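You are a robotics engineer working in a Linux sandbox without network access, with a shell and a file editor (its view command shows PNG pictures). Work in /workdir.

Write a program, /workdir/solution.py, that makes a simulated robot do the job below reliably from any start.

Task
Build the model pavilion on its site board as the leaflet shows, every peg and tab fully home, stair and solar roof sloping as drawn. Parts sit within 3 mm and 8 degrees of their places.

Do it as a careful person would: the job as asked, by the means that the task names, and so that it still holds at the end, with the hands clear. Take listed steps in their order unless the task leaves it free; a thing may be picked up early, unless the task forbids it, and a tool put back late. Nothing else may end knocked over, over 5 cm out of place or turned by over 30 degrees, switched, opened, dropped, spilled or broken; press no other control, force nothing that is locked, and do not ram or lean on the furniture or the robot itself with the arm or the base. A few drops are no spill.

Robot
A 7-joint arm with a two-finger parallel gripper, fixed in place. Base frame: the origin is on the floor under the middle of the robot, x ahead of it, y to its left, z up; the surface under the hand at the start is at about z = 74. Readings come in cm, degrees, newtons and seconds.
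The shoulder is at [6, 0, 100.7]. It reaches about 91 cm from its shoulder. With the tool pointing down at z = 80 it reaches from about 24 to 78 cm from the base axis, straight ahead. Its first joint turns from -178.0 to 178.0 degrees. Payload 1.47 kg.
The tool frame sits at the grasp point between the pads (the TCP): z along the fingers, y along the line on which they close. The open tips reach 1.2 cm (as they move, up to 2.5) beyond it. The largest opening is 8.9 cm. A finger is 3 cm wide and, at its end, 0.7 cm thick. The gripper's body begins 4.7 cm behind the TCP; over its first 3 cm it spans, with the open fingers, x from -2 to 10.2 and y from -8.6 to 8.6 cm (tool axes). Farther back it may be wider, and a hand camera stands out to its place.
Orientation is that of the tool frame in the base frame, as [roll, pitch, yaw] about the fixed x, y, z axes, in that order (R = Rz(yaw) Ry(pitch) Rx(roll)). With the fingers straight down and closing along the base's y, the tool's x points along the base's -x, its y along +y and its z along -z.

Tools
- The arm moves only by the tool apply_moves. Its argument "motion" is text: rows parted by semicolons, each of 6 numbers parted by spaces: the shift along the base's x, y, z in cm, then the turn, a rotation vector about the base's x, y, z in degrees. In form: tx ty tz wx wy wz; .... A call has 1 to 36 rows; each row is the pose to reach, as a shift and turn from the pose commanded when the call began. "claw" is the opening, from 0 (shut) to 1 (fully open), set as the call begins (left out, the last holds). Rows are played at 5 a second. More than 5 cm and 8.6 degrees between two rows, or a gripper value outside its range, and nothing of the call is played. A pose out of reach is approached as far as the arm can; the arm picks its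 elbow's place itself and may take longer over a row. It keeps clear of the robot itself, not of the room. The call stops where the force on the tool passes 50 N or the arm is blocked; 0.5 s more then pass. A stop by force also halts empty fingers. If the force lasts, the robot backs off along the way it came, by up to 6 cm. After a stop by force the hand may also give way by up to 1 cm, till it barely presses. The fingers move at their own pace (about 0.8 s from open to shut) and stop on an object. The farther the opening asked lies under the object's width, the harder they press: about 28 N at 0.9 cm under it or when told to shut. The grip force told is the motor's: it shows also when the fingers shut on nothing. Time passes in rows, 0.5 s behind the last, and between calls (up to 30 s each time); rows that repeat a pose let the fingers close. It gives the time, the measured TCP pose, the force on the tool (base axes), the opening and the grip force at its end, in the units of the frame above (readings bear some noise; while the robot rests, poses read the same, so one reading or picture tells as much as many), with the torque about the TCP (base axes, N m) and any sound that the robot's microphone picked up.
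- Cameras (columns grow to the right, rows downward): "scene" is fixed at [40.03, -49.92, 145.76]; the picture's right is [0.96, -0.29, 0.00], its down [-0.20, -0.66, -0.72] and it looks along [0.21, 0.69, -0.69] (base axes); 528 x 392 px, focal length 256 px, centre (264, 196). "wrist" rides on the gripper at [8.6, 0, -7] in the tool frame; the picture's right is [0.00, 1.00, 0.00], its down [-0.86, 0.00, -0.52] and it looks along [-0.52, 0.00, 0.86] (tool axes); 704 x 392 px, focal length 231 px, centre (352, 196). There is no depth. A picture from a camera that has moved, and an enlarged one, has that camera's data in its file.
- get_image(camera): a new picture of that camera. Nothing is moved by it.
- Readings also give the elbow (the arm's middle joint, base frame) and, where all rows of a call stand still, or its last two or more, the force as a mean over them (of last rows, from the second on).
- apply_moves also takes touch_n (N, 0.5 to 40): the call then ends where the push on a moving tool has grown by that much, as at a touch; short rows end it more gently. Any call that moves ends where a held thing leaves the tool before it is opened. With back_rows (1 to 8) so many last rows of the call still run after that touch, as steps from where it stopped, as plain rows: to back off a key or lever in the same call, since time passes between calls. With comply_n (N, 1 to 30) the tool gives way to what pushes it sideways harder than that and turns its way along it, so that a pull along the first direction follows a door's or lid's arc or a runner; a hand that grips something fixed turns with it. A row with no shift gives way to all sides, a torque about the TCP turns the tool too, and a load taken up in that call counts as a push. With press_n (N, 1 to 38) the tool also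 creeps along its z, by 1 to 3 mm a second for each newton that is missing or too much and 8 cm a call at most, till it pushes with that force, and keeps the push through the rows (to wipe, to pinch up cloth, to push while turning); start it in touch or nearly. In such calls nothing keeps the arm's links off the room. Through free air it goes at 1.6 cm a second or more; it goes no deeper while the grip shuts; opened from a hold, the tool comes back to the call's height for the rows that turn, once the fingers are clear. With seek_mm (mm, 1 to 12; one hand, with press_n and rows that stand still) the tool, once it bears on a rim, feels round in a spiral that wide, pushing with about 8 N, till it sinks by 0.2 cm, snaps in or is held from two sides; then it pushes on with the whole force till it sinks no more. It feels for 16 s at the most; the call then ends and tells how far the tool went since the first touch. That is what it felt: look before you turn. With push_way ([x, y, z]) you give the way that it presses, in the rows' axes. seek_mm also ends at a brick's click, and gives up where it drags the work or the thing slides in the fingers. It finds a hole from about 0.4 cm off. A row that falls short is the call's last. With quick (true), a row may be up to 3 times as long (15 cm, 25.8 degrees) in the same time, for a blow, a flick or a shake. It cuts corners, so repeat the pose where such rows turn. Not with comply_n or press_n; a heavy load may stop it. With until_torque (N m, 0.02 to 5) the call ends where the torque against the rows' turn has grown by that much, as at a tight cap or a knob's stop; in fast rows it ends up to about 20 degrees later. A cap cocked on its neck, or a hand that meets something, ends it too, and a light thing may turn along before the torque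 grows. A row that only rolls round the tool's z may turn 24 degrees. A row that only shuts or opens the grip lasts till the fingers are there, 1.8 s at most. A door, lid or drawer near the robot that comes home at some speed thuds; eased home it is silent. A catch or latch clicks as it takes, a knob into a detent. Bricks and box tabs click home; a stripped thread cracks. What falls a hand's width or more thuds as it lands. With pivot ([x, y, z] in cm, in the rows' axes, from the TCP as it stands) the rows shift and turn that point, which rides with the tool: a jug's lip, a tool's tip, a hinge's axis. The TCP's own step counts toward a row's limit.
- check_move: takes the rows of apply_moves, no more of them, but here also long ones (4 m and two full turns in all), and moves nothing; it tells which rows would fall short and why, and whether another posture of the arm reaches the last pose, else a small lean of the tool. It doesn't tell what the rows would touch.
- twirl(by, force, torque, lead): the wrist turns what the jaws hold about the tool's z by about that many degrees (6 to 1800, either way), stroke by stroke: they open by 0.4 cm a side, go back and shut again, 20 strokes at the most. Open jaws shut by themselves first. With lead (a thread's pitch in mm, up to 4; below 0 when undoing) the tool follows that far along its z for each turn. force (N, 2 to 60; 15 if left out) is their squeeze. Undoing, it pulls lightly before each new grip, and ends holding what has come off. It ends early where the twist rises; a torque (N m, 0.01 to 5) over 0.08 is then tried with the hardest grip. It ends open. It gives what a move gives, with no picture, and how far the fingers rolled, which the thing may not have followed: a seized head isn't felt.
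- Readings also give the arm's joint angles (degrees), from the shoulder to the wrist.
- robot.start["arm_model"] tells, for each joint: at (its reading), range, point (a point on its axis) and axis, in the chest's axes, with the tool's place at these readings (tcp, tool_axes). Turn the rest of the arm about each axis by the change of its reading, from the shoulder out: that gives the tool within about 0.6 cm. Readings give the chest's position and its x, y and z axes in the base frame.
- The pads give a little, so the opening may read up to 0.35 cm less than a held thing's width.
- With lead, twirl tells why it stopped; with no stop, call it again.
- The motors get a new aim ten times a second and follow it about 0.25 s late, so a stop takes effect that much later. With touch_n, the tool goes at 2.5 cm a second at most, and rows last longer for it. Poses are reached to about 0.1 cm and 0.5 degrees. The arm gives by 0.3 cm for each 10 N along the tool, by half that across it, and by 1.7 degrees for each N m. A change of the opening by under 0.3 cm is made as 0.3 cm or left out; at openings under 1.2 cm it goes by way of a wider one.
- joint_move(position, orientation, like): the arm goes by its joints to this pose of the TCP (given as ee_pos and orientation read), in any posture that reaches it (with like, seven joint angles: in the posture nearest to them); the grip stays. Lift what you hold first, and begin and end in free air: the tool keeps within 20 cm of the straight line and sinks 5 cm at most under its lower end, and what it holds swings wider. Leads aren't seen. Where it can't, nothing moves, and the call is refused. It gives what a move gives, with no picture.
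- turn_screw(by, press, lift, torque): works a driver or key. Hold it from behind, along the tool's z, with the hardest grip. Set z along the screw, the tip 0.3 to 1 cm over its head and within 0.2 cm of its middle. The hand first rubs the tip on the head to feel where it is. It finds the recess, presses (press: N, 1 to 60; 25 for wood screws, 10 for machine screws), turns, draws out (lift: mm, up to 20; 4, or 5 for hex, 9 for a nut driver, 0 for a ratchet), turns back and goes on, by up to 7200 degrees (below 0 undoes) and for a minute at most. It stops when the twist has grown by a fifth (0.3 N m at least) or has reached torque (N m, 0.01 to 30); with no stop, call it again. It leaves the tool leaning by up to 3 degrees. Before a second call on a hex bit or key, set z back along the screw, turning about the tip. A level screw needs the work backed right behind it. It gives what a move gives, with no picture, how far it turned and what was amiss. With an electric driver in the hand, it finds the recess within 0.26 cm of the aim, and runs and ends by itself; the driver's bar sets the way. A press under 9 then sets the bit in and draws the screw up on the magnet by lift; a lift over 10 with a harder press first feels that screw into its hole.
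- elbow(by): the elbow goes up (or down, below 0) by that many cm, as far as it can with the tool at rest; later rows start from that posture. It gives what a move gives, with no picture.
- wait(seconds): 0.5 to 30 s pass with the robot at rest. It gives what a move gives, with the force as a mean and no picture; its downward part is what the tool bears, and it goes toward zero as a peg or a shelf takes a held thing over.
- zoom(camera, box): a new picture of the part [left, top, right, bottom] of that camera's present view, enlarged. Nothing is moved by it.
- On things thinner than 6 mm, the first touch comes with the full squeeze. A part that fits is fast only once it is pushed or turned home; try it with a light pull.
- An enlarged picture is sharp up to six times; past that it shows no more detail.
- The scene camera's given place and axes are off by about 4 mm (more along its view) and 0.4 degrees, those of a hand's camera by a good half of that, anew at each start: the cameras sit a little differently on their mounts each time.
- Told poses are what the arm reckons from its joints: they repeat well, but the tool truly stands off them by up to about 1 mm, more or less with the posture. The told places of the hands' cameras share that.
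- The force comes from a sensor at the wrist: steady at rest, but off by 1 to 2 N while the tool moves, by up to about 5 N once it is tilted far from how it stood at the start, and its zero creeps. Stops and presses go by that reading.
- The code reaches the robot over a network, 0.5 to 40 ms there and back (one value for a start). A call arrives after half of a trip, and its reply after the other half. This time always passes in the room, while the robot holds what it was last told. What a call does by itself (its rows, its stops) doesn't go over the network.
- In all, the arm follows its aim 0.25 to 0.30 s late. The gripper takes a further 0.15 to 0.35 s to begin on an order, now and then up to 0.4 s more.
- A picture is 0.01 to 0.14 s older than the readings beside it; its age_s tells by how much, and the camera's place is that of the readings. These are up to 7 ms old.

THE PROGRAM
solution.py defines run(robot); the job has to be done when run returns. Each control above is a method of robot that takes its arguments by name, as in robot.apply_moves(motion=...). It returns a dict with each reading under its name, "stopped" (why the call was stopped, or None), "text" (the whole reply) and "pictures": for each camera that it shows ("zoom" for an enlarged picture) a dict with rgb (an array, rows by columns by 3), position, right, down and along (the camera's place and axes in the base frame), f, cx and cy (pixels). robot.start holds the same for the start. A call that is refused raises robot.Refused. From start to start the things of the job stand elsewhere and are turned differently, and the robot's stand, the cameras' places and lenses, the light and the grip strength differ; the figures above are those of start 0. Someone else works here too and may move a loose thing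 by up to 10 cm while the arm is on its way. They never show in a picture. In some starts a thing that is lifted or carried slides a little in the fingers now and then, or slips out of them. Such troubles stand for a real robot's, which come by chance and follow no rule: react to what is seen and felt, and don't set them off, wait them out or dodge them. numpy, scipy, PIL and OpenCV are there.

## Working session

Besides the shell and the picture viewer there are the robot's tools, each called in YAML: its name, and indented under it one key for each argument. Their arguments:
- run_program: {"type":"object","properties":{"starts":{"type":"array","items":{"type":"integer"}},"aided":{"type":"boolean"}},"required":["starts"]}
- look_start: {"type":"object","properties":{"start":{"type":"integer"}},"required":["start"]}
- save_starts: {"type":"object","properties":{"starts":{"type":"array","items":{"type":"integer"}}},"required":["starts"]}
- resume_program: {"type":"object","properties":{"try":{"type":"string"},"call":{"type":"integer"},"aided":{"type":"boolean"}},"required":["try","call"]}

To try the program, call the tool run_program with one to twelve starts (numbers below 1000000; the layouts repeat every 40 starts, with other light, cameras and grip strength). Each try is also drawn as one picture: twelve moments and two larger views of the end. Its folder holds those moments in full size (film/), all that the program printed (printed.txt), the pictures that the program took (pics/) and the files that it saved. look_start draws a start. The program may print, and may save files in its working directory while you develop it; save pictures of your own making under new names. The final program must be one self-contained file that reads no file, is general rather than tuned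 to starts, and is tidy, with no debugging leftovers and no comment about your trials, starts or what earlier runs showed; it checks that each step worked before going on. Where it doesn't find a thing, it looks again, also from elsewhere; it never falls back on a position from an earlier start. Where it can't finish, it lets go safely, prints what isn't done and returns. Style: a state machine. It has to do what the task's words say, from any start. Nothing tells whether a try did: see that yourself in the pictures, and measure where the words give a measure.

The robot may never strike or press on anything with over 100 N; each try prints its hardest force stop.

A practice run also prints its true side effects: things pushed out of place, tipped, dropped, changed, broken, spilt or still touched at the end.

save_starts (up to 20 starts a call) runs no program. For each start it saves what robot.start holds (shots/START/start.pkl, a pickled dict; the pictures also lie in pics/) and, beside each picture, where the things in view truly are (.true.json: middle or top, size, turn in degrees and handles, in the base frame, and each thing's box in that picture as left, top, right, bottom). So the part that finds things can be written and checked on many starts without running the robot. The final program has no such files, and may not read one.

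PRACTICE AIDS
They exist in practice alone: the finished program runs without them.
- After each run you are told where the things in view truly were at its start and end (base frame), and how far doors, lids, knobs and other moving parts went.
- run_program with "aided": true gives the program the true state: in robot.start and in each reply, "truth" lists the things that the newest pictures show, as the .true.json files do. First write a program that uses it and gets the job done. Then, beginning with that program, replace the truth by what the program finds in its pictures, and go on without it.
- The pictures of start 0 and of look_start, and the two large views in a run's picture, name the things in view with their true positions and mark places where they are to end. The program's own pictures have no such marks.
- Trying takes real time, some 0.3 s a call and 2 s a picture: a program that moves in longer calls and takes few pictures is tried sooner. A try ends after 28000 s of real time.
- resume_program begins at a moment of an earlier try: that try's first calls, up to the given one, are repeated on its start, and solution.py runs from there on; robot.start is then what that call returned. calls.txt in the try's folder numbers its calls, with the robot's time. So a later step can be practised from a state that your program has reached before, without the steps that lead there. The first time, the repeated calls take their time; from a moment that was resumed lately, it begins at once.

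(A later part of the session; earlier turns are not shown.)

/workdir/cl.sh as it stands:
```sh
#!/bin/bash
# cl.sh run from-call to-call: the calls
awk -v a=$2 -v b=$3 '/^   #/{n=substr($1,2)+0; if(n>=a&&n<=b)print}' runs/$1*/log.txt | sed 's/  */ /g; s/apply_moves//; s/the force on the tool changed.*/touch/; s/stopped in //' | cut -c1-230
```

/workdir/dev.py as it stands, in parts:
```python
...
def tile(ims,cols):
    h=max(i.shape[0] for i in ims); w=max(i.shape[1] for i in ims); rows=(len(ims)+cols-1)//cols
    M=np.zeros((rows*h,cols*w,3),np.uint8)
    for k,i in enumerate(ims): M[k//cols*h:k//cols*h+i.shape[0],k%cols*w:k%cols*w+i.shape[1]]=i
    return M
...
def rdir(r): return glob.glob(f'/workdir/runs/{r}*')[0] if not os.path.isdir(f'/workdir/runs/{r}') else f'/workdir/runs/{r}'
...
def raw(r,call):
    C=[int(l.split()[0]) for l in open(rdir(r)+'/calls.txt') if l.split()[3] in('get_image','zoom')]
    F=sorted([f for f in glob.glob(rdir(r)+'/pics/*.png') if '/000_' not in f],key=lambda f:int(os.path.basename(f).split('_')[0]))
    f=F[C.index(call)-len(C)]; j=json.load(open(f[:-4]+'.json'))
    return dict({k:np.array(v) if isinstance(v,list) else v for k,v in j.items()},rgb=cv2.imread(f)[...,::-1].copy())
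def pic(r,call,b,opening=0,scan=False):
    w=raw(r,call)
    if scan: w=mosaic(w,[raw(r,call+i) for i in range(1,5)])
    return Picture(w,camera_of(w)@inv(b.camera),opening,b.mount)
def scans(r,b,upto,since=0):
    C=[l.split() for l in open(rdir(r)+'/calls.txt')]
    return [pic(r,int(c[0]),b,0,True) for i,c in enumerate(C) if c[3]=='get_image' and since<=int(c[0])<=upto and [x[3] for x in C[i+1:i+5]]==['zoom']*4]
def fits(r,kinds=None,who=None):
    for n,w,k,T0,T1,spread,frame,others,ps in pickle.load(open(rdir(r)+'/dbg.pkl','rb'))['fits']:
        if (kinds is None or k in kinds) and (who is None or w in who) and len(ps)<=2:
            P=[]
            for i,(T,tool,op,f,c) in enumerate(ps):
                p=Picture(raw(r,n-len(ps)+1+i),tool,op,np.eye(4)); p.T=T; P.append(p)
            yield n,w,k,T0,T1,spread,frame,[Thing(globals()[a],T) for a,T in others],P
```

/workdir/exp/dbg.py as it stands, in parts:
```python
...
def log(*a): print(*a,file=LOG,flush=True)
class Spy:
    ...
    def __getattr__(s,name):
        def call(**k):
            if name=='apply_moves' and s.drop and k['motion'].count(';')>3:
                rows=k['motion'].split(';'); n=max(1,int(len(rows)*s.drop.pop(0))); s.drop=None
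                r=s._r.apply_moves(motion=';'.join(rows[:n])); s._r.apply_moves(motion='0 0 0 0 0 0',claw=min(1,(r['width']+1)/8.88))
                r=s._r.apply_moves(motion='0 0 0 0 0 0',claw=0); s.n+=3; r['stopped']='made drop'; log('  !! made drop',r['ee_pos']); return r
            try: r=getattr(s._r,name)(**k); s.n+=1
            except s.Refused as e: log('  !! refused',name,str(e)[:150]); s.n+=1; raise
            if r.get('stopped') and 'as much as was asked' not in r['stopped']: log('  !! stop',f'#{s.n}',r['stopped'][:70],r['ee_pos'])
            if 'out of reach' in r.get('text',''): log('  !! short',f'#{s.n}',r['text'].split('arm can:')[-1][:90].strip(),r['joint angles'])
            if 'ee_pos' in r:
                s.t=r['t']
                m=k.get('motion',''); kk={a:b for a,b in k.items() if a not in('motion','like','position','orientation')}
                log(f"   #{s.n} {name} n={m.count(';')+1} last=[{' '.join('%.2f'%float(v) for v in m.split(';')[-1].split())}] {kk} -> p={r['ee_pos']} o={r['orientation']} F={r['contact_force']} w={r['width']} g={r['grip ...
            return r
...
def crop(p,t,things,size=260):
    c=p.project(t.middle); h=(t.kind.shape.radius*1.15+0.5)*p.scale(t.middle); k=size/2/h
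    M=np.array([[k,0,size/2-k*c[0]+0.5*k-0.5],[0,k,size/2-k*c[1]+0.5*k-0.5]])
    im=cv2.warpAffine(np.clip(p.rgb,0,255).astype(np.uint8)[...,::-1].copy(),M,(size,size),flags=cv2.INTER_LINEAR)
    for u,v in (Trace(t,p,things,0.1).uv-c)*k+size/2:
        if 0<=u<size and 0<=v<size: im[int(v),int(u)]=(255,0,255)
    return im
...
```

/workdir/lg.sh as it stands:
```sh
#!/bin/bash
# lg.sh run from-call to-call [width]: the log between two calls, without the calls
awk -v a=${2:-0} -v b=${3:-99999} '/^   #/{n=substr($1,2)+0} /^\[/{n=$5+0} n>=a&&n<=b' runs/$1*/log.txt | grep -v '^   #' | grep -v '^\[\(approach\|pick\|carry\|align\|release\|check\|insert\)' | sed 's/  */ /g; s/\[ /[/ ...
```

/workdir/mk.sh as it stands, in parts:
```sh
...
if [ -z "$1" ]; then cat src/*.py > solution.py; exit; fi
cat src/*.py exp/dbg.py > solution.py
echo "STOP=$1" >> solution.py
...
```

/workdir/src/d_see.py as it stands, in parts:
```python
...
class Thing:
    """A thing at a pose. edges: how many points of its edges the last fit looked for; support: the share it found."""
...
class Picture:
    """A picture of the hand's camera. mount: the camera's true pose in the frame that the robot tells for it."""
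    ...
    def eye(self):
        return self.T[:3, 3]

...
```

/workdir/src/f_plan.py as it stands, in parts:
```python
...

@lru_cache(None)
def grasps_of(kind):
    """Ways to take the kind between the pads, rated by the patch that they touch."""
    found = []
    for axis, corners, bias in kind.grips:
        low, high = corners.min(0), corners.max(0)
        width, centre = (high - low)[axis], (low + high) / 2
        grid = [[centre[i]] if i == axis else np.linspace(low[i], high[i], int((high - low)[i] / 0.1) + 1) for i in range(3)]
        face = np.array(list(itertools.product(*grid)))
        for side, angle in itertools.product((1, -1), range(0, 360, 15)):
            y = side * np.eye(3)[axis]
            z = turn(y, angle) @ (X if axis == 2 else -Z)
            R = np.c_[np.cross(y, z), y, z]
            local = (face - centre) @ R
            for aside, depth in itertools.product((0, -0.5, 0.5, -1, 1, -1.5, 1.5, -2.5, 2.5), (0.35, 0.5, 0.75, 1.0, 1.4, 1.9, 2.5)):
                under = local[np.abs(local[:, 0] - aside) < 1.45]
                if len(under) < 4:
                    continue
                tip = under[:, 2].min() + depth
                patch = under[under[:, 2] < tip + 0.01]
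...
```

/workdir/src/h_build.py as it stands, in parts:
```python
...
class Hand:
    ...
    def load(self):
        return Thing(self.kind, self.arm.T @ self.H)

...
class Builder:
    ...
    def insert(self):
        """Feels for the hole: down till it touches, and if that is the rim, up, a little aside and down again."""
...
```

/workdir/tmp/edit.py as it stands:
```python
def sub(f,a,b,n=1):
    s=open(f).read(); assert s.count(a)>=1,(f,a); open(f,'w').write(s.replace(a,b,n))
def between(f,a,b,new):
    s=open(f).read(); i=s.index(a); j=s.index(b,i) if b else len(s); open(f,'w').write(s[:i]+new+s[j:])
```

```bash
cd /workdir && ./cl.sh 026_start12 1096 1135 | cut -c1-170; ./lg.sh 026_start12 1100 1500 170 | grep -v 'confirm\|fit\[at' | head -70
```

```text
 #1096  n=6 last=[0.00 0.00 2.00 0.00 0.00 0.00] {} -> p=[53.18, -18.64, 80.68] o=[-171.8, -0.1, 5.8] F=[0.4, 1.0, -1.0] w=4.6 g=27.8 el=125.31 q=[-1, 25, -25, 114, 23, 4
 #1097  n=16 last=[-4.44 19.70 11.11 -8.18 -1.06 1.23] {} -> p=[48.74, 1.06, 91.77] o=[-179.8, -0.3, 6.9] F=[0.4, 1.1, -0.7] w=4.6 g=27.7 el=130.29 q=[18, -5, -16, 131, -
 #1098  n=6 last=[-0.01 -0.00 -2.00 -0.04 0.02 0.03] {'touch_n': 5} -> p=[48.74, 1.06, 89.75] o=[-179.8, -0.3, 6.9] F=[0.5, 1.0, -0.6] w=4.6 g=27.5 el=130.19 q=[17, -3, -
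 #1101  n=2 last=[0.04 0.02 -0.57 -0.40 -0.44 0.09] {} -> p=[48.75, 1.06, 89.15] o=[179.5, -0.2, 6.9] F=[0.3, 0.9, -0.6] w=4.6 g=27.9 el=130.21 q=[18, -2, -16, 133, -2, 4
 #1102  n=17 last=[0.00 0.00 -1.69 0.03 -0.08 0.04] {'touch_n': 9} -> p=[48.79, 1.08, 88.59] o=[179.6, -0.7, 7.2] F=[0.5, 0.6, 1.1] w=4.6 g=28.0 el=130.2 q=[17, -2, -16, 
 #1103  n=3 last=[0.00 0.00 0.60 0.00 0.00 0.00] {} -> p=[48.76, 1.11, 89.21] o=[179.6, -0.6, 7.2] F=[0.4, 0.9, -0.9] w=4.6 g=27.7 el=130.19 q=[17, -3, -16, 133, -2, 49, 
 #1104  n=1 last=[-0.17 -0.04 -0.00 -0.01 0.09 -0.08] {} -> p=[48.6, 1.07, 89.17] o=[179.6, -0.6, 7.2] F=[0.5, 1.1, -0.8] w=4.6 g=27.8 el=130.21 q=[17, -3, -16, 134, -2, 
 #1105  n=17 last=[0.00 -0.01 -1.70 0.00 0.00 -0.02] {'touch_n': 9} -> p=[48.61, 1.05, 88.92] o=[179.7, -0.6, 7.3] F=[0.4, 1.1, 0.5] w=4.6 g=27.4 el=130.21 q=[17, -3, -16
 #1106  n=2 last=[0.00 0.00 0.35 0.00 0.00 0.00] {} -> p=[48.6, 1.04, 89.21] o=[179.6, -0.5, 7.3] F=[0.3, 1.0, -0.8] w=4.6 g=27.4 el=130.19 q=[17, -3, -16, 134, -2, 49, -
 #1107  n=2 last=[0.30 0.03 0.01 -0.07 -0.02 -0.18] {} -> p=[48.9, 1.06, 89.26] o=[179.7, -0.5, 6.8] F=[0.4, 0.9, -0.7] w=4.6 g=27.6 el=130.21 q=[17, -2, -16, 133, -1, 49
 #1108  n=18 last=[0.00 0.00 -1.77 -0.02 -0.02 0.06] {'touch_n': 9} -> p=[48.91, 1.09, 88.72] o=[179.7, -0.5, 6.8] F=[0.4, 1.0, -0.9] w=4.6 g=28.1 el=130.19 q=[17, -2, -1
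 #1109  n=2 last=[0.00 0.00 0.55 0.00 0.00 0.00] {} -> p=[48.88, 1.08, 89.33] o=[179.7, -0.5, 6.8] F=[0.5, 0.9, -0.6] w=4.6 g=27.8 el=130.21 q=[17, -3, -15, 133, -1, 49, 
 #1110  n=1 last=[-0.16 0.12 -0.02 -0.08 -0.10 0.32] {} -> p=[48.74, 1.21, 89.32] o=[179.7, -0.5, 7.3] F=[0.4, 0.8, -0.5] w=4.6 g=27.7 el=130.2 q=[17, -3, -15, 133, -1, 4
 #1111  n=18 last=[0.00 0.00 -1.78 -0.02 -0.02 -0.04] {'touch_n': 9} -> p=[48.83, 1.18, 88.65] o=[179.0, -0.4, 7.1] F=[0.3, 1.0, 1.3] w=4.6 g=27.9 el=130.2 q=[17, -2, -15
 #1112  n=2 last=[0.00 0.00 0.60 0.00 0.00 0.00] {} -> p=[48.77, 1.18, 89.2] o=[179.4, -0.4, 7.2] F=[0.4, 0.8, -0.8] w=4.6 g=27.9 el=130.2 q=[17, -3, -15, 133, -2, 49, -4
 #1113  n=1 last=[-0.04 -0.27 0.03 0.54 -0.13 0.01] {} -> p=[48.66, 0.91, 89.26] o=[179.7, -0.8, 7.1] F=[0.6, 1.0, -0.6] w=4.6 g=27.9 el=130.21 q=[17, -3, -15, 134, -1, 4
 #1114  n=18 last=[0.02 0.00 -1.77 -0.02 0.04 0.00] {'touch_n': 9} -> p=[48.73, 0.94, 88.83] o=[-179.8, -0.7, 7.4] F=[0.7, 1.0, 0.5] w=4.6 g=27.2 el=130.2 q=[17, -2, -16,
 #1115  n=2 last=[0.00 0.00 0.46 0.00 0.00 0.00] {} -> p=[48.64, 0.9, 89.27] o=[-179.8, -0.7, 7.3] F=[0.6, 0.8, -0.8] w=4.6 g=27.9 el=130.22 q=[17, -3, -16, 134, -1, 49, 
 #1116  n=4 last=[0.05 0.13 0.77 -0.60 0.03 -0.26] {} -> p=[48.76, 1.04, 90.0] o=[179.4, -0.7, 6.9] F=[0.5, 0.8, -0.6] w=4.6 g=28.2 el=130.31 q=[17, -4, -15, 133, -2, 50,
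 #1119  n=4 last=[-0.03 0.03 -0.96 0.12 -0.99 0.02] {} -> p=[48.75, 1.03, 89.0] o=[179.4, -1.3, 6.9] F=[0.5, 1.1, -0.7] w=4.6 g=27.8 el=130.19 q=[17, -3, -15, 134, -2, 47
 #1120  n=17 last=[-0.00 0.01 -1.68 0.04 -0.06 0.04] {'touch_n': 9} -> p=[48.8, 1.08, 88.6] o=[179.4, -1.3, 6.9] F=[0.6, 1.0, 1.1] w=4.6 g=27.9 el=130.2 q=[17, -2, -15, 1
 #1121  n=2 last=[0.00 0.00 0.48 0.00 0.00 0.00] {} -> p=[48.68, 1.04, 89.04] o=[179.4, -1.3, 6.9] F=[0.6, 0.9, -0.6] w=4.6 g=28.2 el=130.2 q=[17, -3, -15, 134, -2, 47, -
 #1122  n=1 last=[-0.19 -0.00 0.01 0.20 -0.29 0.20] {} -> p=[48.57, 1.07, 89.01] o=[179.4, -2.1, 7.4] F=[0.6, 1.0, -0.7] w=4.6 g=27.1 el=130.3 q=[17, -4, -15, 135, -2, 46
 #1123  n=17 last=[0.00 0.00 -1.69 0.02 0.10 -0.06] {'touch_n': 9} -> p=[48.58, 1.09, 88.76] o=[179.6, -2.0, 7.4] F=[0.9, 1.0, -0.1] w=4.6 g=28.0 el=130.3 q=[17, -4, -15,
 #1124  n=2 last=[0.00 0.00 0.35 0.00 0.00 0.00] {} -> p=[48.55, 1.08, 89.1] o=[179.5, -2.0, 7.4] F=[0.4, 1.0, -0.6] w=4.6 g=27.3 el=130.29 q=[16, -4, -15, 135, -2, 47, -
 #1125  n=2 last=[0.31 0.02 0.00 -0.07 0.38 -0.30] {} -> p=[48.83, 1.07, 89.14] o=[179.2, -1.6, 6.9] F=[0.5, 1.0, -0.8] w=4.6 g=27.9 el=130.21 q=[17, -3, -15, 134, -2, 47
 #1126  n=18 last=[0.01 0.01 -1.73 0.07 0.01 0.04] {'touch_n': 9} -> p=[48.92, 1.11, 88.75] o=[-179.9, -1.4, 6.9] F=[0.4, 1.0, 0.5] w=4.6 g=27.8 el=130.2 q=[16, -2, -15, 
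 #1127  n=2 last=[0.00 0.00 0.38 0.00 0.00 0.00] {} -> p=[48.85, 1.11, 89.13] o=[179.7, -1.7, 6.9] F=[0.7, 0.9, -0.6] w=4.6 g=27.5 el=130.2 q=[16, -3, -15, 134, -1, 47, -
 #1128  n=1 last=[-0.19 0.13 -0.02 -0.44 -0.21 0.19] {} -> p=[48.64, 1.24, 89.09] o=[179.0, -1.6, 6.9] F=[0.5, 0.9, -0.7] w=4.6 g=27.3 el=130.3 q=[17, -4, -14, 135, -2, 4
 #1129  n=18 last=[0.01 -0.00 -1.72 0.11 0.01 0.04] {'touch_n': 9} -> p=[48.72, 1.23, 88.62] o=[179.0, -1.5, 6.9] F=[0.5, 0.6, 1.1] w=4.6 g=27.5 el=130.22 q=[16, -3, -14,
 #1130  n=2 last=[0.00 0.00 0.47 0.00 0.00 0.00] {} -> p=[48.65, 1.24, 89.05] o=[179.0, -1.6, 6.9] F=[0.5, 0.8, -0.6] w=4.6 g=27.4 el=130.31 q=[16, -4, -14, 135, -2, 47, 
 #1131  n=1 last=[0.04 -0.29 0.03 0.57 -0.02 0.21] {} -> p=[48.68, 0.93, 89.04] o=[179.8, -1.7, 7.3] F=[0.4, 0.8, -0.5] w=4.6 g=27.9 el=130.32 q=[16, -4, -15, 135, -1, 47
 #1132  n=18 last=[0.01 0.00 -1.71 -0.05 0.01 -0.04] {'touch_n': 9} -> p=[48.82, 0.98, 88.62] o=[179.8, -1.6, 7.3] F=[0.4, 1.0, 0.6] w=4.6 g=27.6 el=130.21 q=[16, -3, -15
 #1133  n=2 last=[0.00 0.00 0.50 0.00 0.00 0.00] {} -> p=[48.71, 0.97, 89.07] o=[179.8, -1.6, 7.4] F=[0.4, 1.0, -0.6] w=4.6 g=27.9 el=130.31 q=[16, -3, -15, 134, -1, 47, 
 #1134  n=2 last=[-0.23 0.24 0.00 -0.24 -0.04 -0.23] {} -> p=[48.47, 1.2, 89.12] o=[179.8, -1.7, 7.4] F=[0.5, 0.9, -0.7] w=4.6 g=27.7 el=130.3 q=[16, -4, -14, 135, -2, 47
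 #1135  n=18 last=[0.02 0.00 -1.73 -0.05 0.01 -0.06] {'touch_n': 9} -> p=[48.52, 1.18, 88.84] o=[179.8, -2.0, 7.0] F=[0.9, 1.2, 0.3] w=4.6 g=27.7 el=130.29 q=[16, -4, -14
 == seated roof [0.02 -0.05 1.62] [-0.17 -0.33 -0.2] in tool [0.03 0.07 -1.62] calls 16 -> align
 fit[measure_load] #1118 roof: d=[0.01 0.02 -0.1] r=[-0.03 -0.97 0.06] sup=0.95 n=718 at [49.06 -0.93 86.98] tilt 0.7
 fit[seat_in] #1118 upper floor: d=[0.05 -0. -0.] r=[-0.03 -0.21 -0.07] sup=0.93 n=386 at [49.11 -0.88 80.26] tilt 0.4
 == seated roof [-0.02 -0.06 1.63] [-0.3 -0.13 -0.17] in tool [0.01 0.08 -1.63] calls 40 -> align
 fit[measure_load] #1160 roof: d=[-0. 0.02 -0.03] r=[0.11 0.27 -0.06] sup=0.95 n=716 at [49.04 -0.94 86.91] tilt 0.6
 fit[seat_in] #1160 upper floor: d=[0.08 0.02 -0.] r=[0.04 -0.24 -0.07] sup=0.89 n=385 at [49.13 -0.88 80.25] tilt 0.4
 == seated roof [0.03 -0.01 1.68] [-0.15 -0.22 -0.41] in tool [0.07 0.04 -1.67] calls 76 -> set_aside
[set_aside] step 12 call 1236 t=1797 real=2381
 fit[measure_load] #1240 roof: d=[0.03 -0.02 -0.02] r=[-0.13 0.36 0.04] sup=0.94 n=720 at [37.83 47.32 75.48] tilt 0.6
[lay_down] step 12 call 1240 t=1806 real=2390
 fit[check] #1246 roof: d=[0.01 0.04 0.01] r=[-0.05 -0.15 0.03] sup=0.91 n=805 at [37.9 47.34 74.05] tilt 0.2
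[choose] step 12 call 1246 t=1812 real=2397
 grasp roof G [-2. 0. 3.16] z [0. 0. -1.] w 4.6 costs 1.91 0.00 0.00 play 1.3 1.3 lean 0>0 seat
 fit[measure_load] #1259 roof: d=[-0.03 -0.01 -0.02] r=[0.1 -0.09 -0.06] sup=0.95 n=712 at [48.99 -0.87 86.57] tilt 0.1
 fit[seat_in] #1259 upper floor: d=[0.05 0. 0.02] r=[0.03 -0.13 -0.06] sup=0.92 n=387 at [49.14 -0.88 80.26] tilt 0.2
 == seated roof [-0.01 0.01 1.65] [0. -0.44 0.36] in tool [0.01 -0.01 -1.65] calls 16 -> align
 fit[measure_load] #1277 roof: d=[0.03 -0.02 -0.04] r=[0.1 -3.69 0.06] sup=0.94 n=729 at [49.01 -0.84 86.94] tilt 3.2
 fit[seat_in] #1277 upper floor: d=[0.02 0. 0.01] r=[-0.02 -0.23 -0.06] sup=0.91 n=385 at [49.12 -0.88 80.28] tilt 0.4
 fit[measure_load] #1280 roof: d=[-0.02 -0.01 0.04] r=[-0.09 0.1 -0.05] sup=0.94 n=729 at [49.02 -0.88 86.62] tilt 0.4
 fit[seat_in] #1280 upper floor: d=[0.02 0.02 -0.] r=[-0. -0.29 -0.03] sup=0.88 n=379 at [49.12 -0.86 80.24] tilt 0.4
 == seated roof [-0.02 0.01 1.58] [-0.07 0.17 -0.03] in tool [0.08 -0. -1.58] calls 43 -> align
 fit[measure_load] #1325 roof: d=[0.03 0. -0.05] r=[-0.05 -0.88 -0.03] sup=0.93 n=738 at [49.07 -0.87 86.88] tilt 1.0
 fit[seat_in] #1325 upper floor: d=[0.04 0.02 0.01] r=[-0.07 -0.33 0.01] sup=0.86 n=379 at [49.16 -0.85 80.26] tilt 0.4
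 == seated roof [-0.09 -0.01 1.76] [-0.26 -0.3 -0.1] in tool [0.06 0.01 -1.76] calls 76 -> set_aside
[set_aside] step 12 call 1401 t=2047 real=2902
 fit[measure_load] #1405 roof: d=[0.06 -0.03 -0.02] r=[-0.01 -0.08 0.02] sup=0.94 n=742 at [37.79 47.3 75.45] tilt 0.2
[lay_down] step 12 call 1405 t=2055 real=2910
 fit[check] #1411 roof: d=[-0.06 -0.1 0.01] r=[0.19 -0.1 0.03] sup=0.88 n=815 at [37.81 47.21 74.06] tilt 0.2
[choose] step 12 call 1411 t=2063 real=2916
 grasp roof G [-2. 0. 3.16] z [0. 0. -1.] w 4.6 costs 1.91 0.00 0.00 play 1.3 1.3 lean 0>0 seat
 fit[measure_load] #1424 roof: d=[-0.05 -0.06 -0.01] r=[-0.07 -0.15 -0.02] sup=0.95 n=716 at [49.11 -0.83 86.63] tilt 0.2
 fit[seat_in] #1424 upper floor: d=[0.05 0.03 0.] r=[-0.02 -0.27 0.01] sup=0.90 n=387 at [49.17 -0.87 80.24] tilt 0.4
 == seated roof [0.02 0.06 1.7] [0. -0.02 0.21] in tool [0.03 -0.06 -1.7] calls 16 -> align
 fit[measure_load] #1442 roof: d=[-0.03 0.04 -0.02] r=[0.45 -0.59 -0.21] sup=0.96 n=712 at [49.09 -0.86 86.94] tilt 0.6
 fit[seat_in] #1442 upper floor: d=[0.04 0.04 0.] r=[0.02 -0.26 -0.05] sup=0.90 n=387 at [49.15 -0.86 80.26] tilt 0.4
 == seated roof [0.01 0.03 1.63] [0.01 0.24 0.01] in tool [0.03 -0.02 -1.63] calls 40 -> align
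 fit[measure_load] #1484 roof: d=[0.03 -0.01 -0.12] r=[0.06 -0.26 -0.03] sup=0.95 n=713 at [49.13 -0.84 87.] tilt 0.4
 fit[seat_in] #1484 upper floor: d=[0.04 0.03 0.01] r=[-0.01 -0.26 0.02] sup=0.92 n=387 at [49.15 -0.85 80.27] tilt 0.5
```

View /workdir/runs/026_start12/film.png

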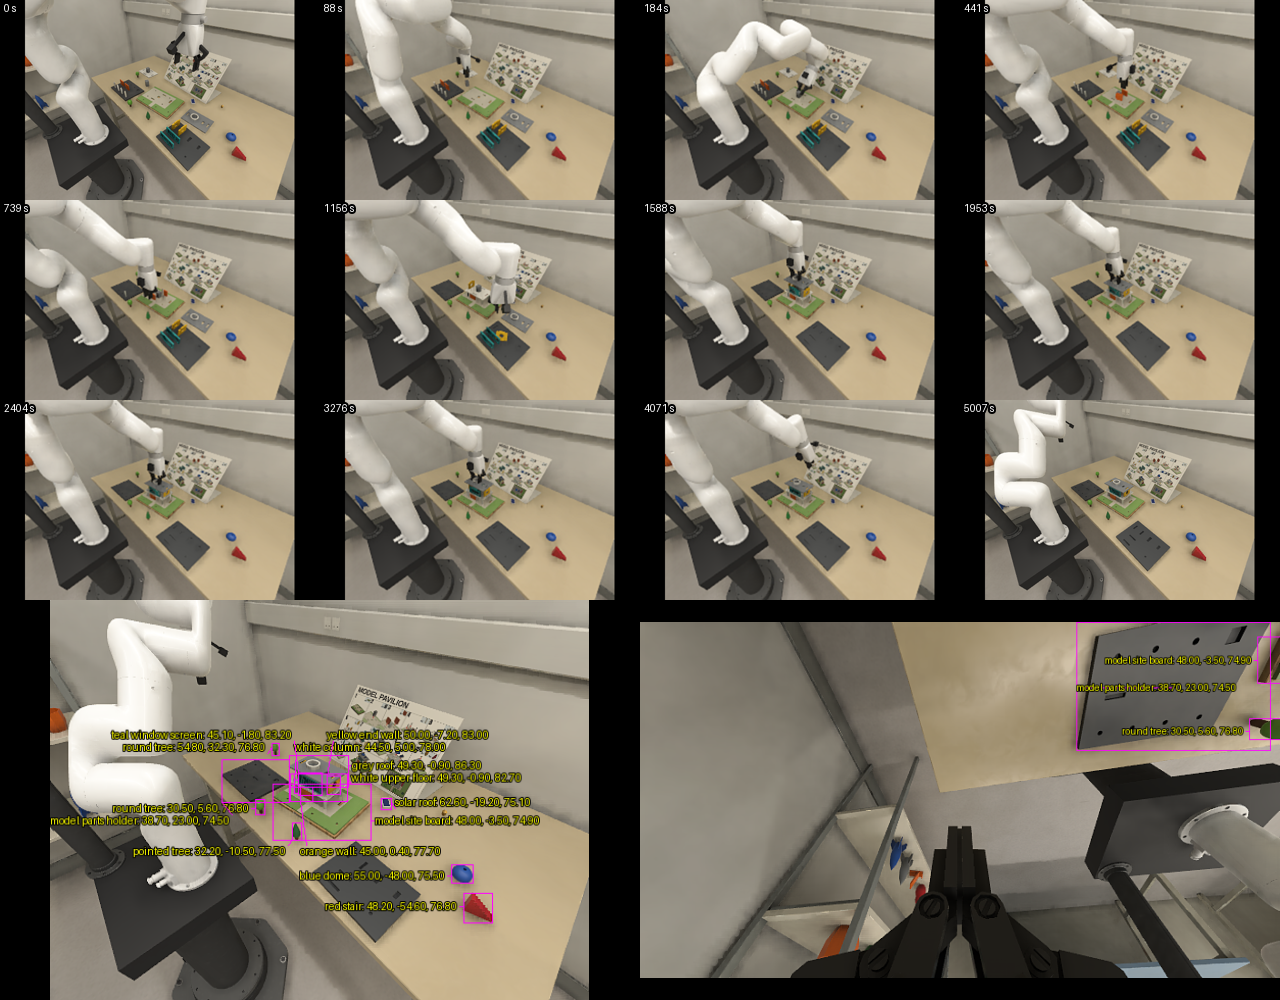

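```bash
cd /workdir && cat tmp/u4.py; ./lg.sh 026_start12 985 1030 170 | grep 'confirm\|check\|measure'; python3 tmp/u4.py 026_start12 995 1003 1011 1027 1037 1043
```

```text
from dev import *
r=sys.argv[1]; calls=[int(a) for a in sys.argv[2:]]
ims=[]
for n,w,k,T0,T1,spread,frame,others,P in fits(r,None,['measure_load','confirm','check']):
    if n in calls:
        im=crop(P[-1],Thing(globals()[k],T1),others,400,globals()[k].shape.radius*1.1); cv2.putText(im,f'{n} {w}',(3,14),0,.5,(0,255,255)); ims.append(im)
cv2.imwrite('tmp/a.png',tile(ims,4))
 fit[measure_load] #989 window screen: d=[0.08 0.05 -0.22] r=[-0.55 -0.03 -0.41] sup=0.88 n=467 at [37.3 49.08 80.04] tilt 89.9
 fit[check] #995 window screen: d=[0.11 0.01 -0.02] r=[-0.09 1.2 0.04] sup=0.87 n=511 at [37.59 49.18 78.6] tilt 90.1
 fit[confirm] #1003 window screen: d=[0.04 -0.06 -0.09] r=[0.44 -0.76 -0.23] sup=0.93 n=467 at [37.64 49.13 78.51] tilt 90.4
 fit[confirm] #1003 window screen: d=[0.03 -0.01 -0.12] r=[1.14 -0.73 -0.22] sup=0.97 n=417 at [38.46 44.94 78.47] tilt 88.9
 fit[confirm] #1011 window screen: d=[-0. -0.05 0.1] r=[-0.99 -0.09 0.22] sup=0.96 n=590 at [38.45 44.89 78.57] tilt 89.9
 fit[confirm] #1011 window screen: d=[-0.02 -0.04 0.03] r=[-0.95 -0.07 0.23] sup=0.82 n=743 at [37.61 49.13 78.58] tilt 90.1
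 fit[confirm] #1019 window screen: d=[0.03 -0.01 -0.01] r=[0.16 0.07 -0.22] sup=0.93 n=472 at [37.65 49.12 78.57] tilt 90.3
 fit[confirm] #1019 window screen: d=[0.04 0.04 -0.05] r=[0.89 -0.21 -0.19] sup=0.99 n=416 at [38.49 44.94 78.52] tilt 89.0
 fit[confirm] #1027 window screen: d=[-0.04 -0.04 0.05] r=[-0.93 0.21 0.29] sup=0.96 n=590 at [38.46 44.89 78.58] tilt 89.9
 fit[confirm] #1027 window screen: d=[-0.06 -0.04 -0.01] r=[-0.91 0.21 0.29] sup=0.81 n=738 at [37.61 49.14 78.58] tilt 90.1Traceback (most recent call last):
  File "/workdir/tmp/u4.py", line 4, in <module>
    for n,w,k,T0,T1,spread,frame,others,P in fits(r,None,['measure_load','confirm','check']):
                                             ~~~~^^^^^^^^^^^^^^^^^^^^^^^^^^^^^^^^^^^^^^^^^^^
  File "/workdir/dev.py", line 66, in fits
    p=Picture(raw(r,n-len(ps)+1+i),tool,op,np.eye(4)); p.T=T; P.append(p)
              ~~~^^^^^^^^^^^^^^^^^
  File "/workdir/dev.py", line 52, in raw
    f=F[C.index(call)-len(C)]; j=json.load(open(f[:-4]+'.json'))
        ~~~~~~~^^^^^^
ValueError: 89 is not in list
```

View /workdir/tmp/a.png

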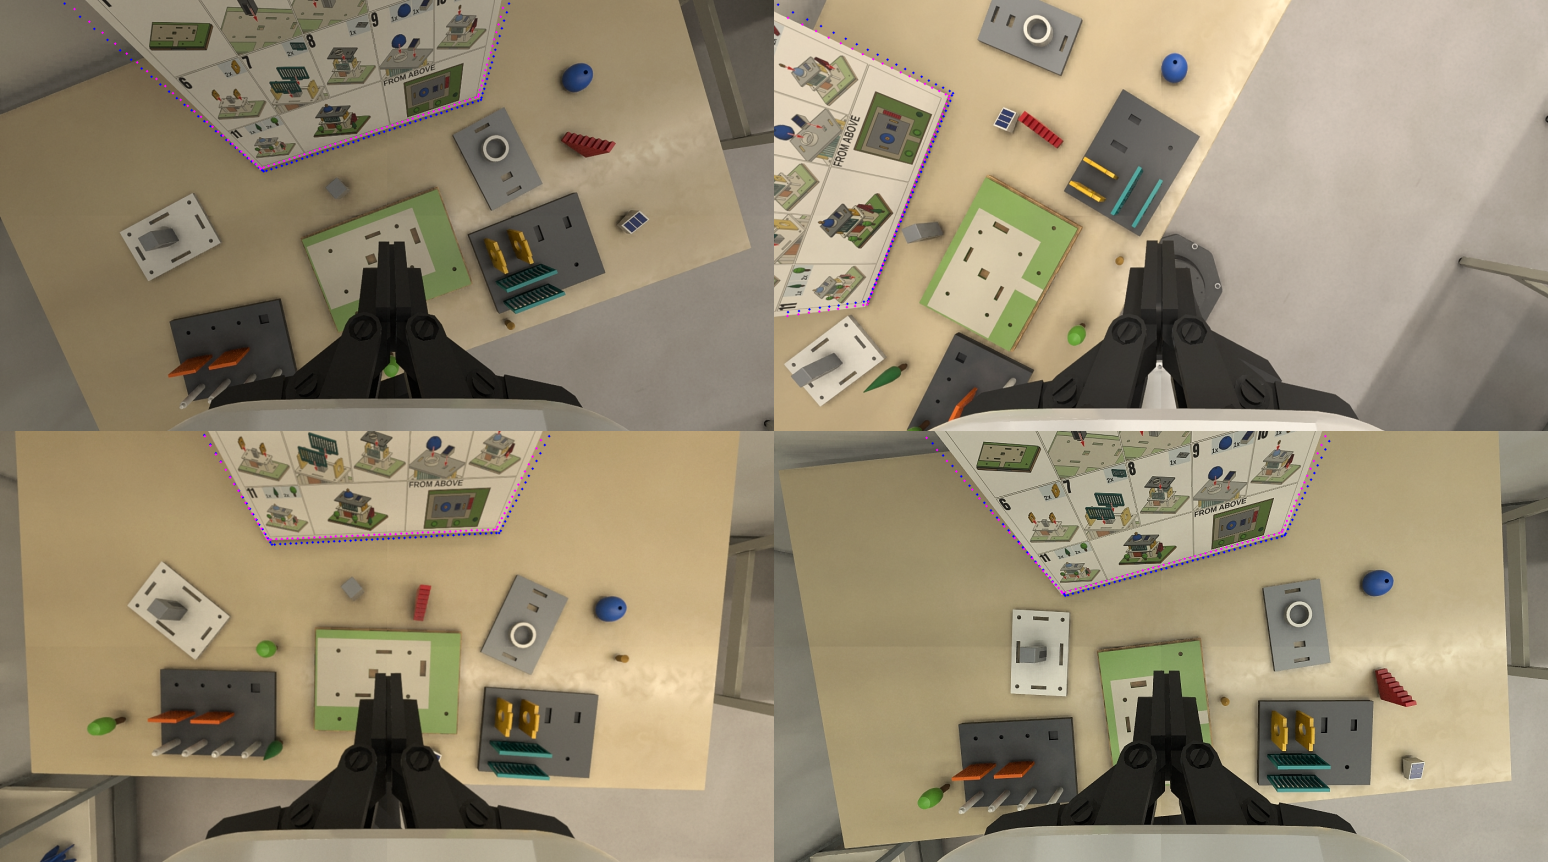

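```bash
cd /workdir && python3 - <<'E'
import sys; sys.path.insert(0,'tmp')
from edit import *
sub('dev.py',"def fits(r,kinds=None,who=None):","def fits(r,kinds=None,who=None,calls=None):")
sub('dev.py',"and (who is None or w in who) and len(ps)<=2:","and (who is None or w in who) and len(ps)<=2 and (calls is None or n in calls):")
sub('tmp/u4.py',"['measure_load','confirm','check'])","['measure_load','confirm','check'],calls)")
E
head -3 runs/026_start12/calls.txt; wc -l runs/026_start12/calls.txt; ls runs/026_start12/pics | wc -l; ls runs/026_start12/pics | sort -n | sed -n '1,6p;$p'; grep -c 'get_image\|zoom' runs/026_start12/calls.txt; du -sh runs; df -h . | tail -1
```

```text
1 3.8 s joint_move
2 4.7 s apply_moves
3 4.8 s get_image
3005 runs/026_start12/calls.txt
2296
000_scene.json
000_scene.png
000_wrist.json
000_wrist.png
003_wrist.json
003_wrist.png
3082_zoom.png
1146
4.1G	runs
/dev/vda        252G  5.6G   76G   7% /
```

```bash
cd /workdir && sed -n 85,95p runs/026_start12/calls.txt; grep -n '^   #8[5-9]\|^   #9[0-5] \|refused' runs/026_start12/log.txt | head -12 | cut -c1-120; ls runs/026_start12/pics | grep png | sort -n | sed -n '55,70p' | tr '\n' ' '; cat runs/026_start12/pics/003_wrist.json | tr -d '\n ' | cut -c1-400
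```

```text
85 87.8 s apply_moves
86 88.8 s apply_moves
87 88.9 s get_image
88 88.9 s zoom
89 92.3 s apply_moves
90 93.2 s apply_moves
91 93.3 s get_image
92 93.3 s zoom
93 93.3 s zoom
94 93.4 s zoom
95 93.4 s zoom
13:  !! refused joint_move it found no way there; nothing moved
75:   #86 apply_moves n=26 last=[5.35 20.10 -6.52 4.99 -3.99 -128.28] {'claw': 0.4391891891891892} -> p=[52.87, 16.79, 8
76:   #87 apply_moves n=2 last=[0.02 0.00 -0.27 -0.00 -0.04 0.01] {} -> p=[52.96, 16.79, 85.36] o=[-179.1, 0.1, -23.1] F
82:   #90 apply_moves n=9 last=[-7.89 -2.77 6.87 -1.71 -25.48 41.95] {'claw': 0.0} -> p=[45.05, 14.06, 92.29] o=[179.9, 
83:   #91 apply_moves n=2 last=[0.00 -0.00 -0.01 0.02 -0.01 0.03] {} -> p=[45.08, 14.07, 92.26] o=[180.0, -24.8, 19.5] F
294:  !! refused joint_move it found no way there; nothing moved
481:  !! refused joint_move it found no way there; nothing moved
829:   #851 apply_moves n=9 last=[-1.04 -0.61 -1.87 -24.19 38.70 -0.02] {'claw': 0.7770270270270269} -> p=[38.74, -30.15
830:   #852 apply_moves n=2 last=[0.00 0.02 -0.31 0.02 -0.02 -0.01] {} -> p=[38.69, -30.03, 84.37] o=[-180.0, -45.8, -14
833:   #855 apply_moves n=2 last=[0.03 0.02 -1.65 0.26 -0.49 0.04] {} -> p=[38.76, -29.99, 82.66] o=[179.7, -45.3, -147.
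834:   #856 apply_moves n=10 last=[0.00 -0.01 -4.98 -0.03 -0.06 0.00] {'touch_n': 4} -> p=[38.77, -30.03, 77.75] o=[-179
835:   #857 apply_moves n=1 last=[-0.00 0.00 -0.00 0.05 0.01 -0.02] {} -> p=[38.76, -30.03, 77.77] o=[-179.6, -45.2, -14
083_zoom.png 084_zoom.png 085_zoom.png 088_wrist.png 089_zoom.png 090_zoom.png 091_zoom.png 092_zoom.png 096_wrist.png 097_zoom.png 101_wrist.png 102_zoom.png 103_zoom.png 104_zoom.png 105_zoom.png 108_wrist.png {"position":[54.52,-24.68,120.95],"right":[-0.4552,-0.8904,0.0026],"down":[-0.8892,0.4547,0.0505],"along":[-0.0461,0.0208,-0.9987],"f":230.7,"cx":352.0,"cy":196.0,"age_s":0.053}
```

```bash
cd /workdir && python3 - <<'E'
import sys; sys.path.insert(0,'tmp')
from edit import *
between('dev.py',"def raw(r,call):","def pic(",'''def raw(r,call):
    f=glob.glob(rdir(r)+f'/pics/{call:03d}_*.png')[0]; j=json.load(open(f[:-4]+'.json'))
    return dict({k:np.array(v) if isinstance(v,list) else v for k,v in j.items()},rgb=cv2.imread(f)[...,::-1].copy())
''')
between('dev.py',"def scans(r,b,upto,since=0):","def fits(",'''def scans(r,b,upto,since=0):
    N={int(os.path.basename(f).split('_')[0]):f.split('_')[-1][0] for f in glob.glob(rdir(r)+'/pics/*.png')}
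    return [pic(r,c,b,0,True) for c in sorted(N) if c and N[c]=='w' and since<=c<=upto and [N.get(c+i) for i in (1,2,3,4)]==['z']*4]
''')
E
python3 tmp/u4.py 026_start12 995 1003 1011 1027 1037 1043
```

```text
Traceback (most recent call last):
  File "/workdir/tmp/u4.py", line 4, in <module>
    for n,w,k,T0,T1,spread,frame,others,P in fits(r,None,['measure_load','confirm','check'],calls):
                                             ~~~~^^^^^^^^^^^^^^^^^^^^^^^^^^^^^^^^^^^^^^^^^^^^^^^^^
  File "/workdir/dev.py", line 64, in fits
    p=Picture(raw(r,n-len(ps)+1+i),tool,op,np.eye(4)); p.T=T; P.append(p)
              ~~~^^^^^^^^^^^^^^^^^
  File "/workdir/dev.py", line 50, in raw
    f=glob.glob(rdir(r)+f'/pics/{call:03d}_*.png')[0]; j=json.load(open(f[:-4]+'.json'))
      ~~~~~~~~~~~~~~~~~~~~~~~~~~~~~~~~~~~~~~~~~~~~^^^
IndexError: list index out of range
```

View /workdir/tmp/a.png

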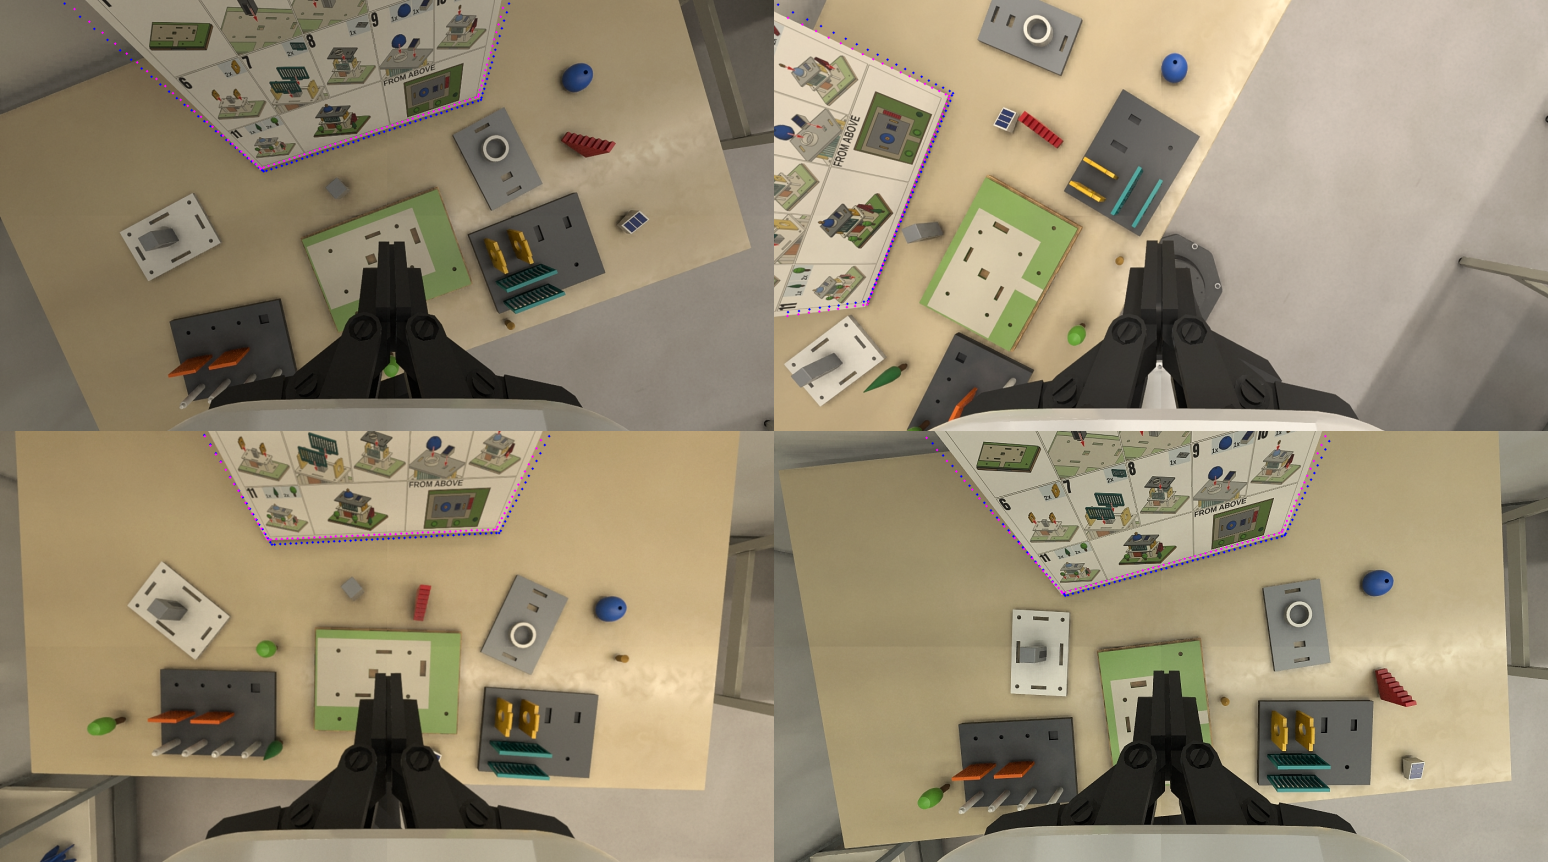

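```bash
cd /workdir && ls runs/026_start12/pics | grep png | sort -n | awk -F_ '$1>975&&$1<1050' | tr '\n' ' '; echo;  grep -n 'get_image\|zoom' runs/026_start12/calls.txt | awk -F: '$1>975&&$1<1045{print $2}' | cut -d' ' -f1,4 | tr '\n' ';'; grep -c refused runs/026_start12/log.txt; grep -c 'made drop' runs/026_start12/log.txt
```

```text
976_wrist.png 977_zoom.png 987_wrist.png 988_zoom.png 990_wrist.png 991_zoom.png 996_wrist.png 997_zoom.png 1000_wrist.png 1001_zoom.png 1002_zoom.png 1003_zoom.png 1004_zoom.png 1007_wrist.png 1008_zoom.png 1009_zoom.png 1010_zoom.png 1011_zoom.png 1014_wrist.png 1015_zoom.png 1016_zoom.png 1017_zoom.png 1018_zoom.png 1021_wrist.png 1022_zoom.png 1025_wrist.png 1026_zoom.png 1036_wrist.png 1037_zoom.png 1042_wrist.png 1043_zoom.png 1046_wrist.png 1047_zoom.png 
976 zoom;985 get_image;986 zoom;991 get_image;992 zoom;995 get_image;996 zoom;999 get_image;1000 zoom;1003 get_image;1004 zoom;1007 get_image;1008 zoom;1011 get_image;1012 zoom;1015 get_image;1016 zoom;1019 get_image;1020 zoom;1023 get_image;1024 zoom;1033 get_image;1034 zoom;1039 get_image;1040 zoom;1044 get_image;7
9
```

```bash
cd /workdir && python3 - <<'E'
import sys; sys.path.insert(0,'tmp')
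from edit import *
sub('exp/dbg.py',"str(e)[:150]); s.n+=1; raise","str(e)[:150]); raise")
between('dev.py',"def raw(r,call):","def pic(",'''@lru_cache(None)
def calls_of(r):
    """(number as in log.txt, name) of all calls"""
    C=[[int(l.split()[0]),l.split()[3]] for l in open(rdir(r)+'/calls.txt')]
    if r.startswith('026'):
        n=0
        for l in open(rdir(r)+'/log.txt'):
            if l.startswith('   #'): n=int(l.split()[0][1:])
            if l.startswith('['): n=int(l.split()[4])
            if '!! refused' in l:
                k=next(i for i,c in enumerate(C) if c[0]>n and c[1] not in('get_image','zoom'))
                for c in C[k:]: c[0]+=1
    return C
def raw(r,call):
    C=[c[0] for c in calls_of(r) if c[1] in('get_image','zoom')]
    F=sorted([f for f in glob.glob(rdir(r)+'/pics/*.png') if '/000_' not in f],key=lambda f:int(os.path.basename(f).split('_')[0]))
    f=F[C.index(call)-len(C)]; j=json.load(open(f[:-4]+'.json'))
    return dict({k:np.array(v) if isinstance(v,list) else v for k,v in j.items()},rgb=cv2.imread(f)[...,::-1].copy())
''')
between('dev.py',"def scans(r,b,upto,since=0):","def fits(",'''def scans(r,b,upto,since=0):
    C=calls_of(r)
    return [pic(r,c[0],b,0,True) for i,c in enumerate(C) if c[1]=='get_image' and since<=c[0]<=upto and [x[1] for x in C[i+1:i+5]]==['zoom']*4]
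''')
sub('dev.py',"who=None,calls=None):","who=None,calls=None,most=2):")
sub('dev.py',"len(ps)<=2 and","len(ps)<=most and")
sub('dev.py',"p=Picture(raw(r,n-len(ps)+1+i),tool,op,np.eye(4)); p.T=T; P.append(p)","p=Picture(raw(r,[c[0] for c in calls_of(r) if c[1] in('get_image','zoom') and c[0]<=n][i-len(ps)]),tool,op,np.eye(4)); p.T=T; P.append(p)")
sub('tmp/u4.py',"calls):\n","calls,4):\n")
sub('tmp/u4.py',"        im=crop(P[-1],","        for p in P[1::2]: im=crop(p,")
E
cat > tmp/u4.py <<'E'
from dev import *
r=sys.argv[1]; calls=[int(a) for a in sys.argv[2:]]
ims=[]
for n,w,k,T0,T1,spread,frame,others,P in fits(r,None,['measure_load','confirm','check'],calls,4):
    for p in P[1::2]:
        im=crop(p,Thing(globals()[k],T1),others,330,globals()[k].shape.radius*1.1); cv2.putText(im,f'{n} {w}',(3,14),0,.5,(0,255,255)); ims.append(im)
cv2.imwrite('tmp/a.png',tile(ims,4))
E
rm tmp/a.png; python3 tmp/u4.py 026_start12 995 1003 1027 1037 1043 && echo ok
```

```text
ok
```

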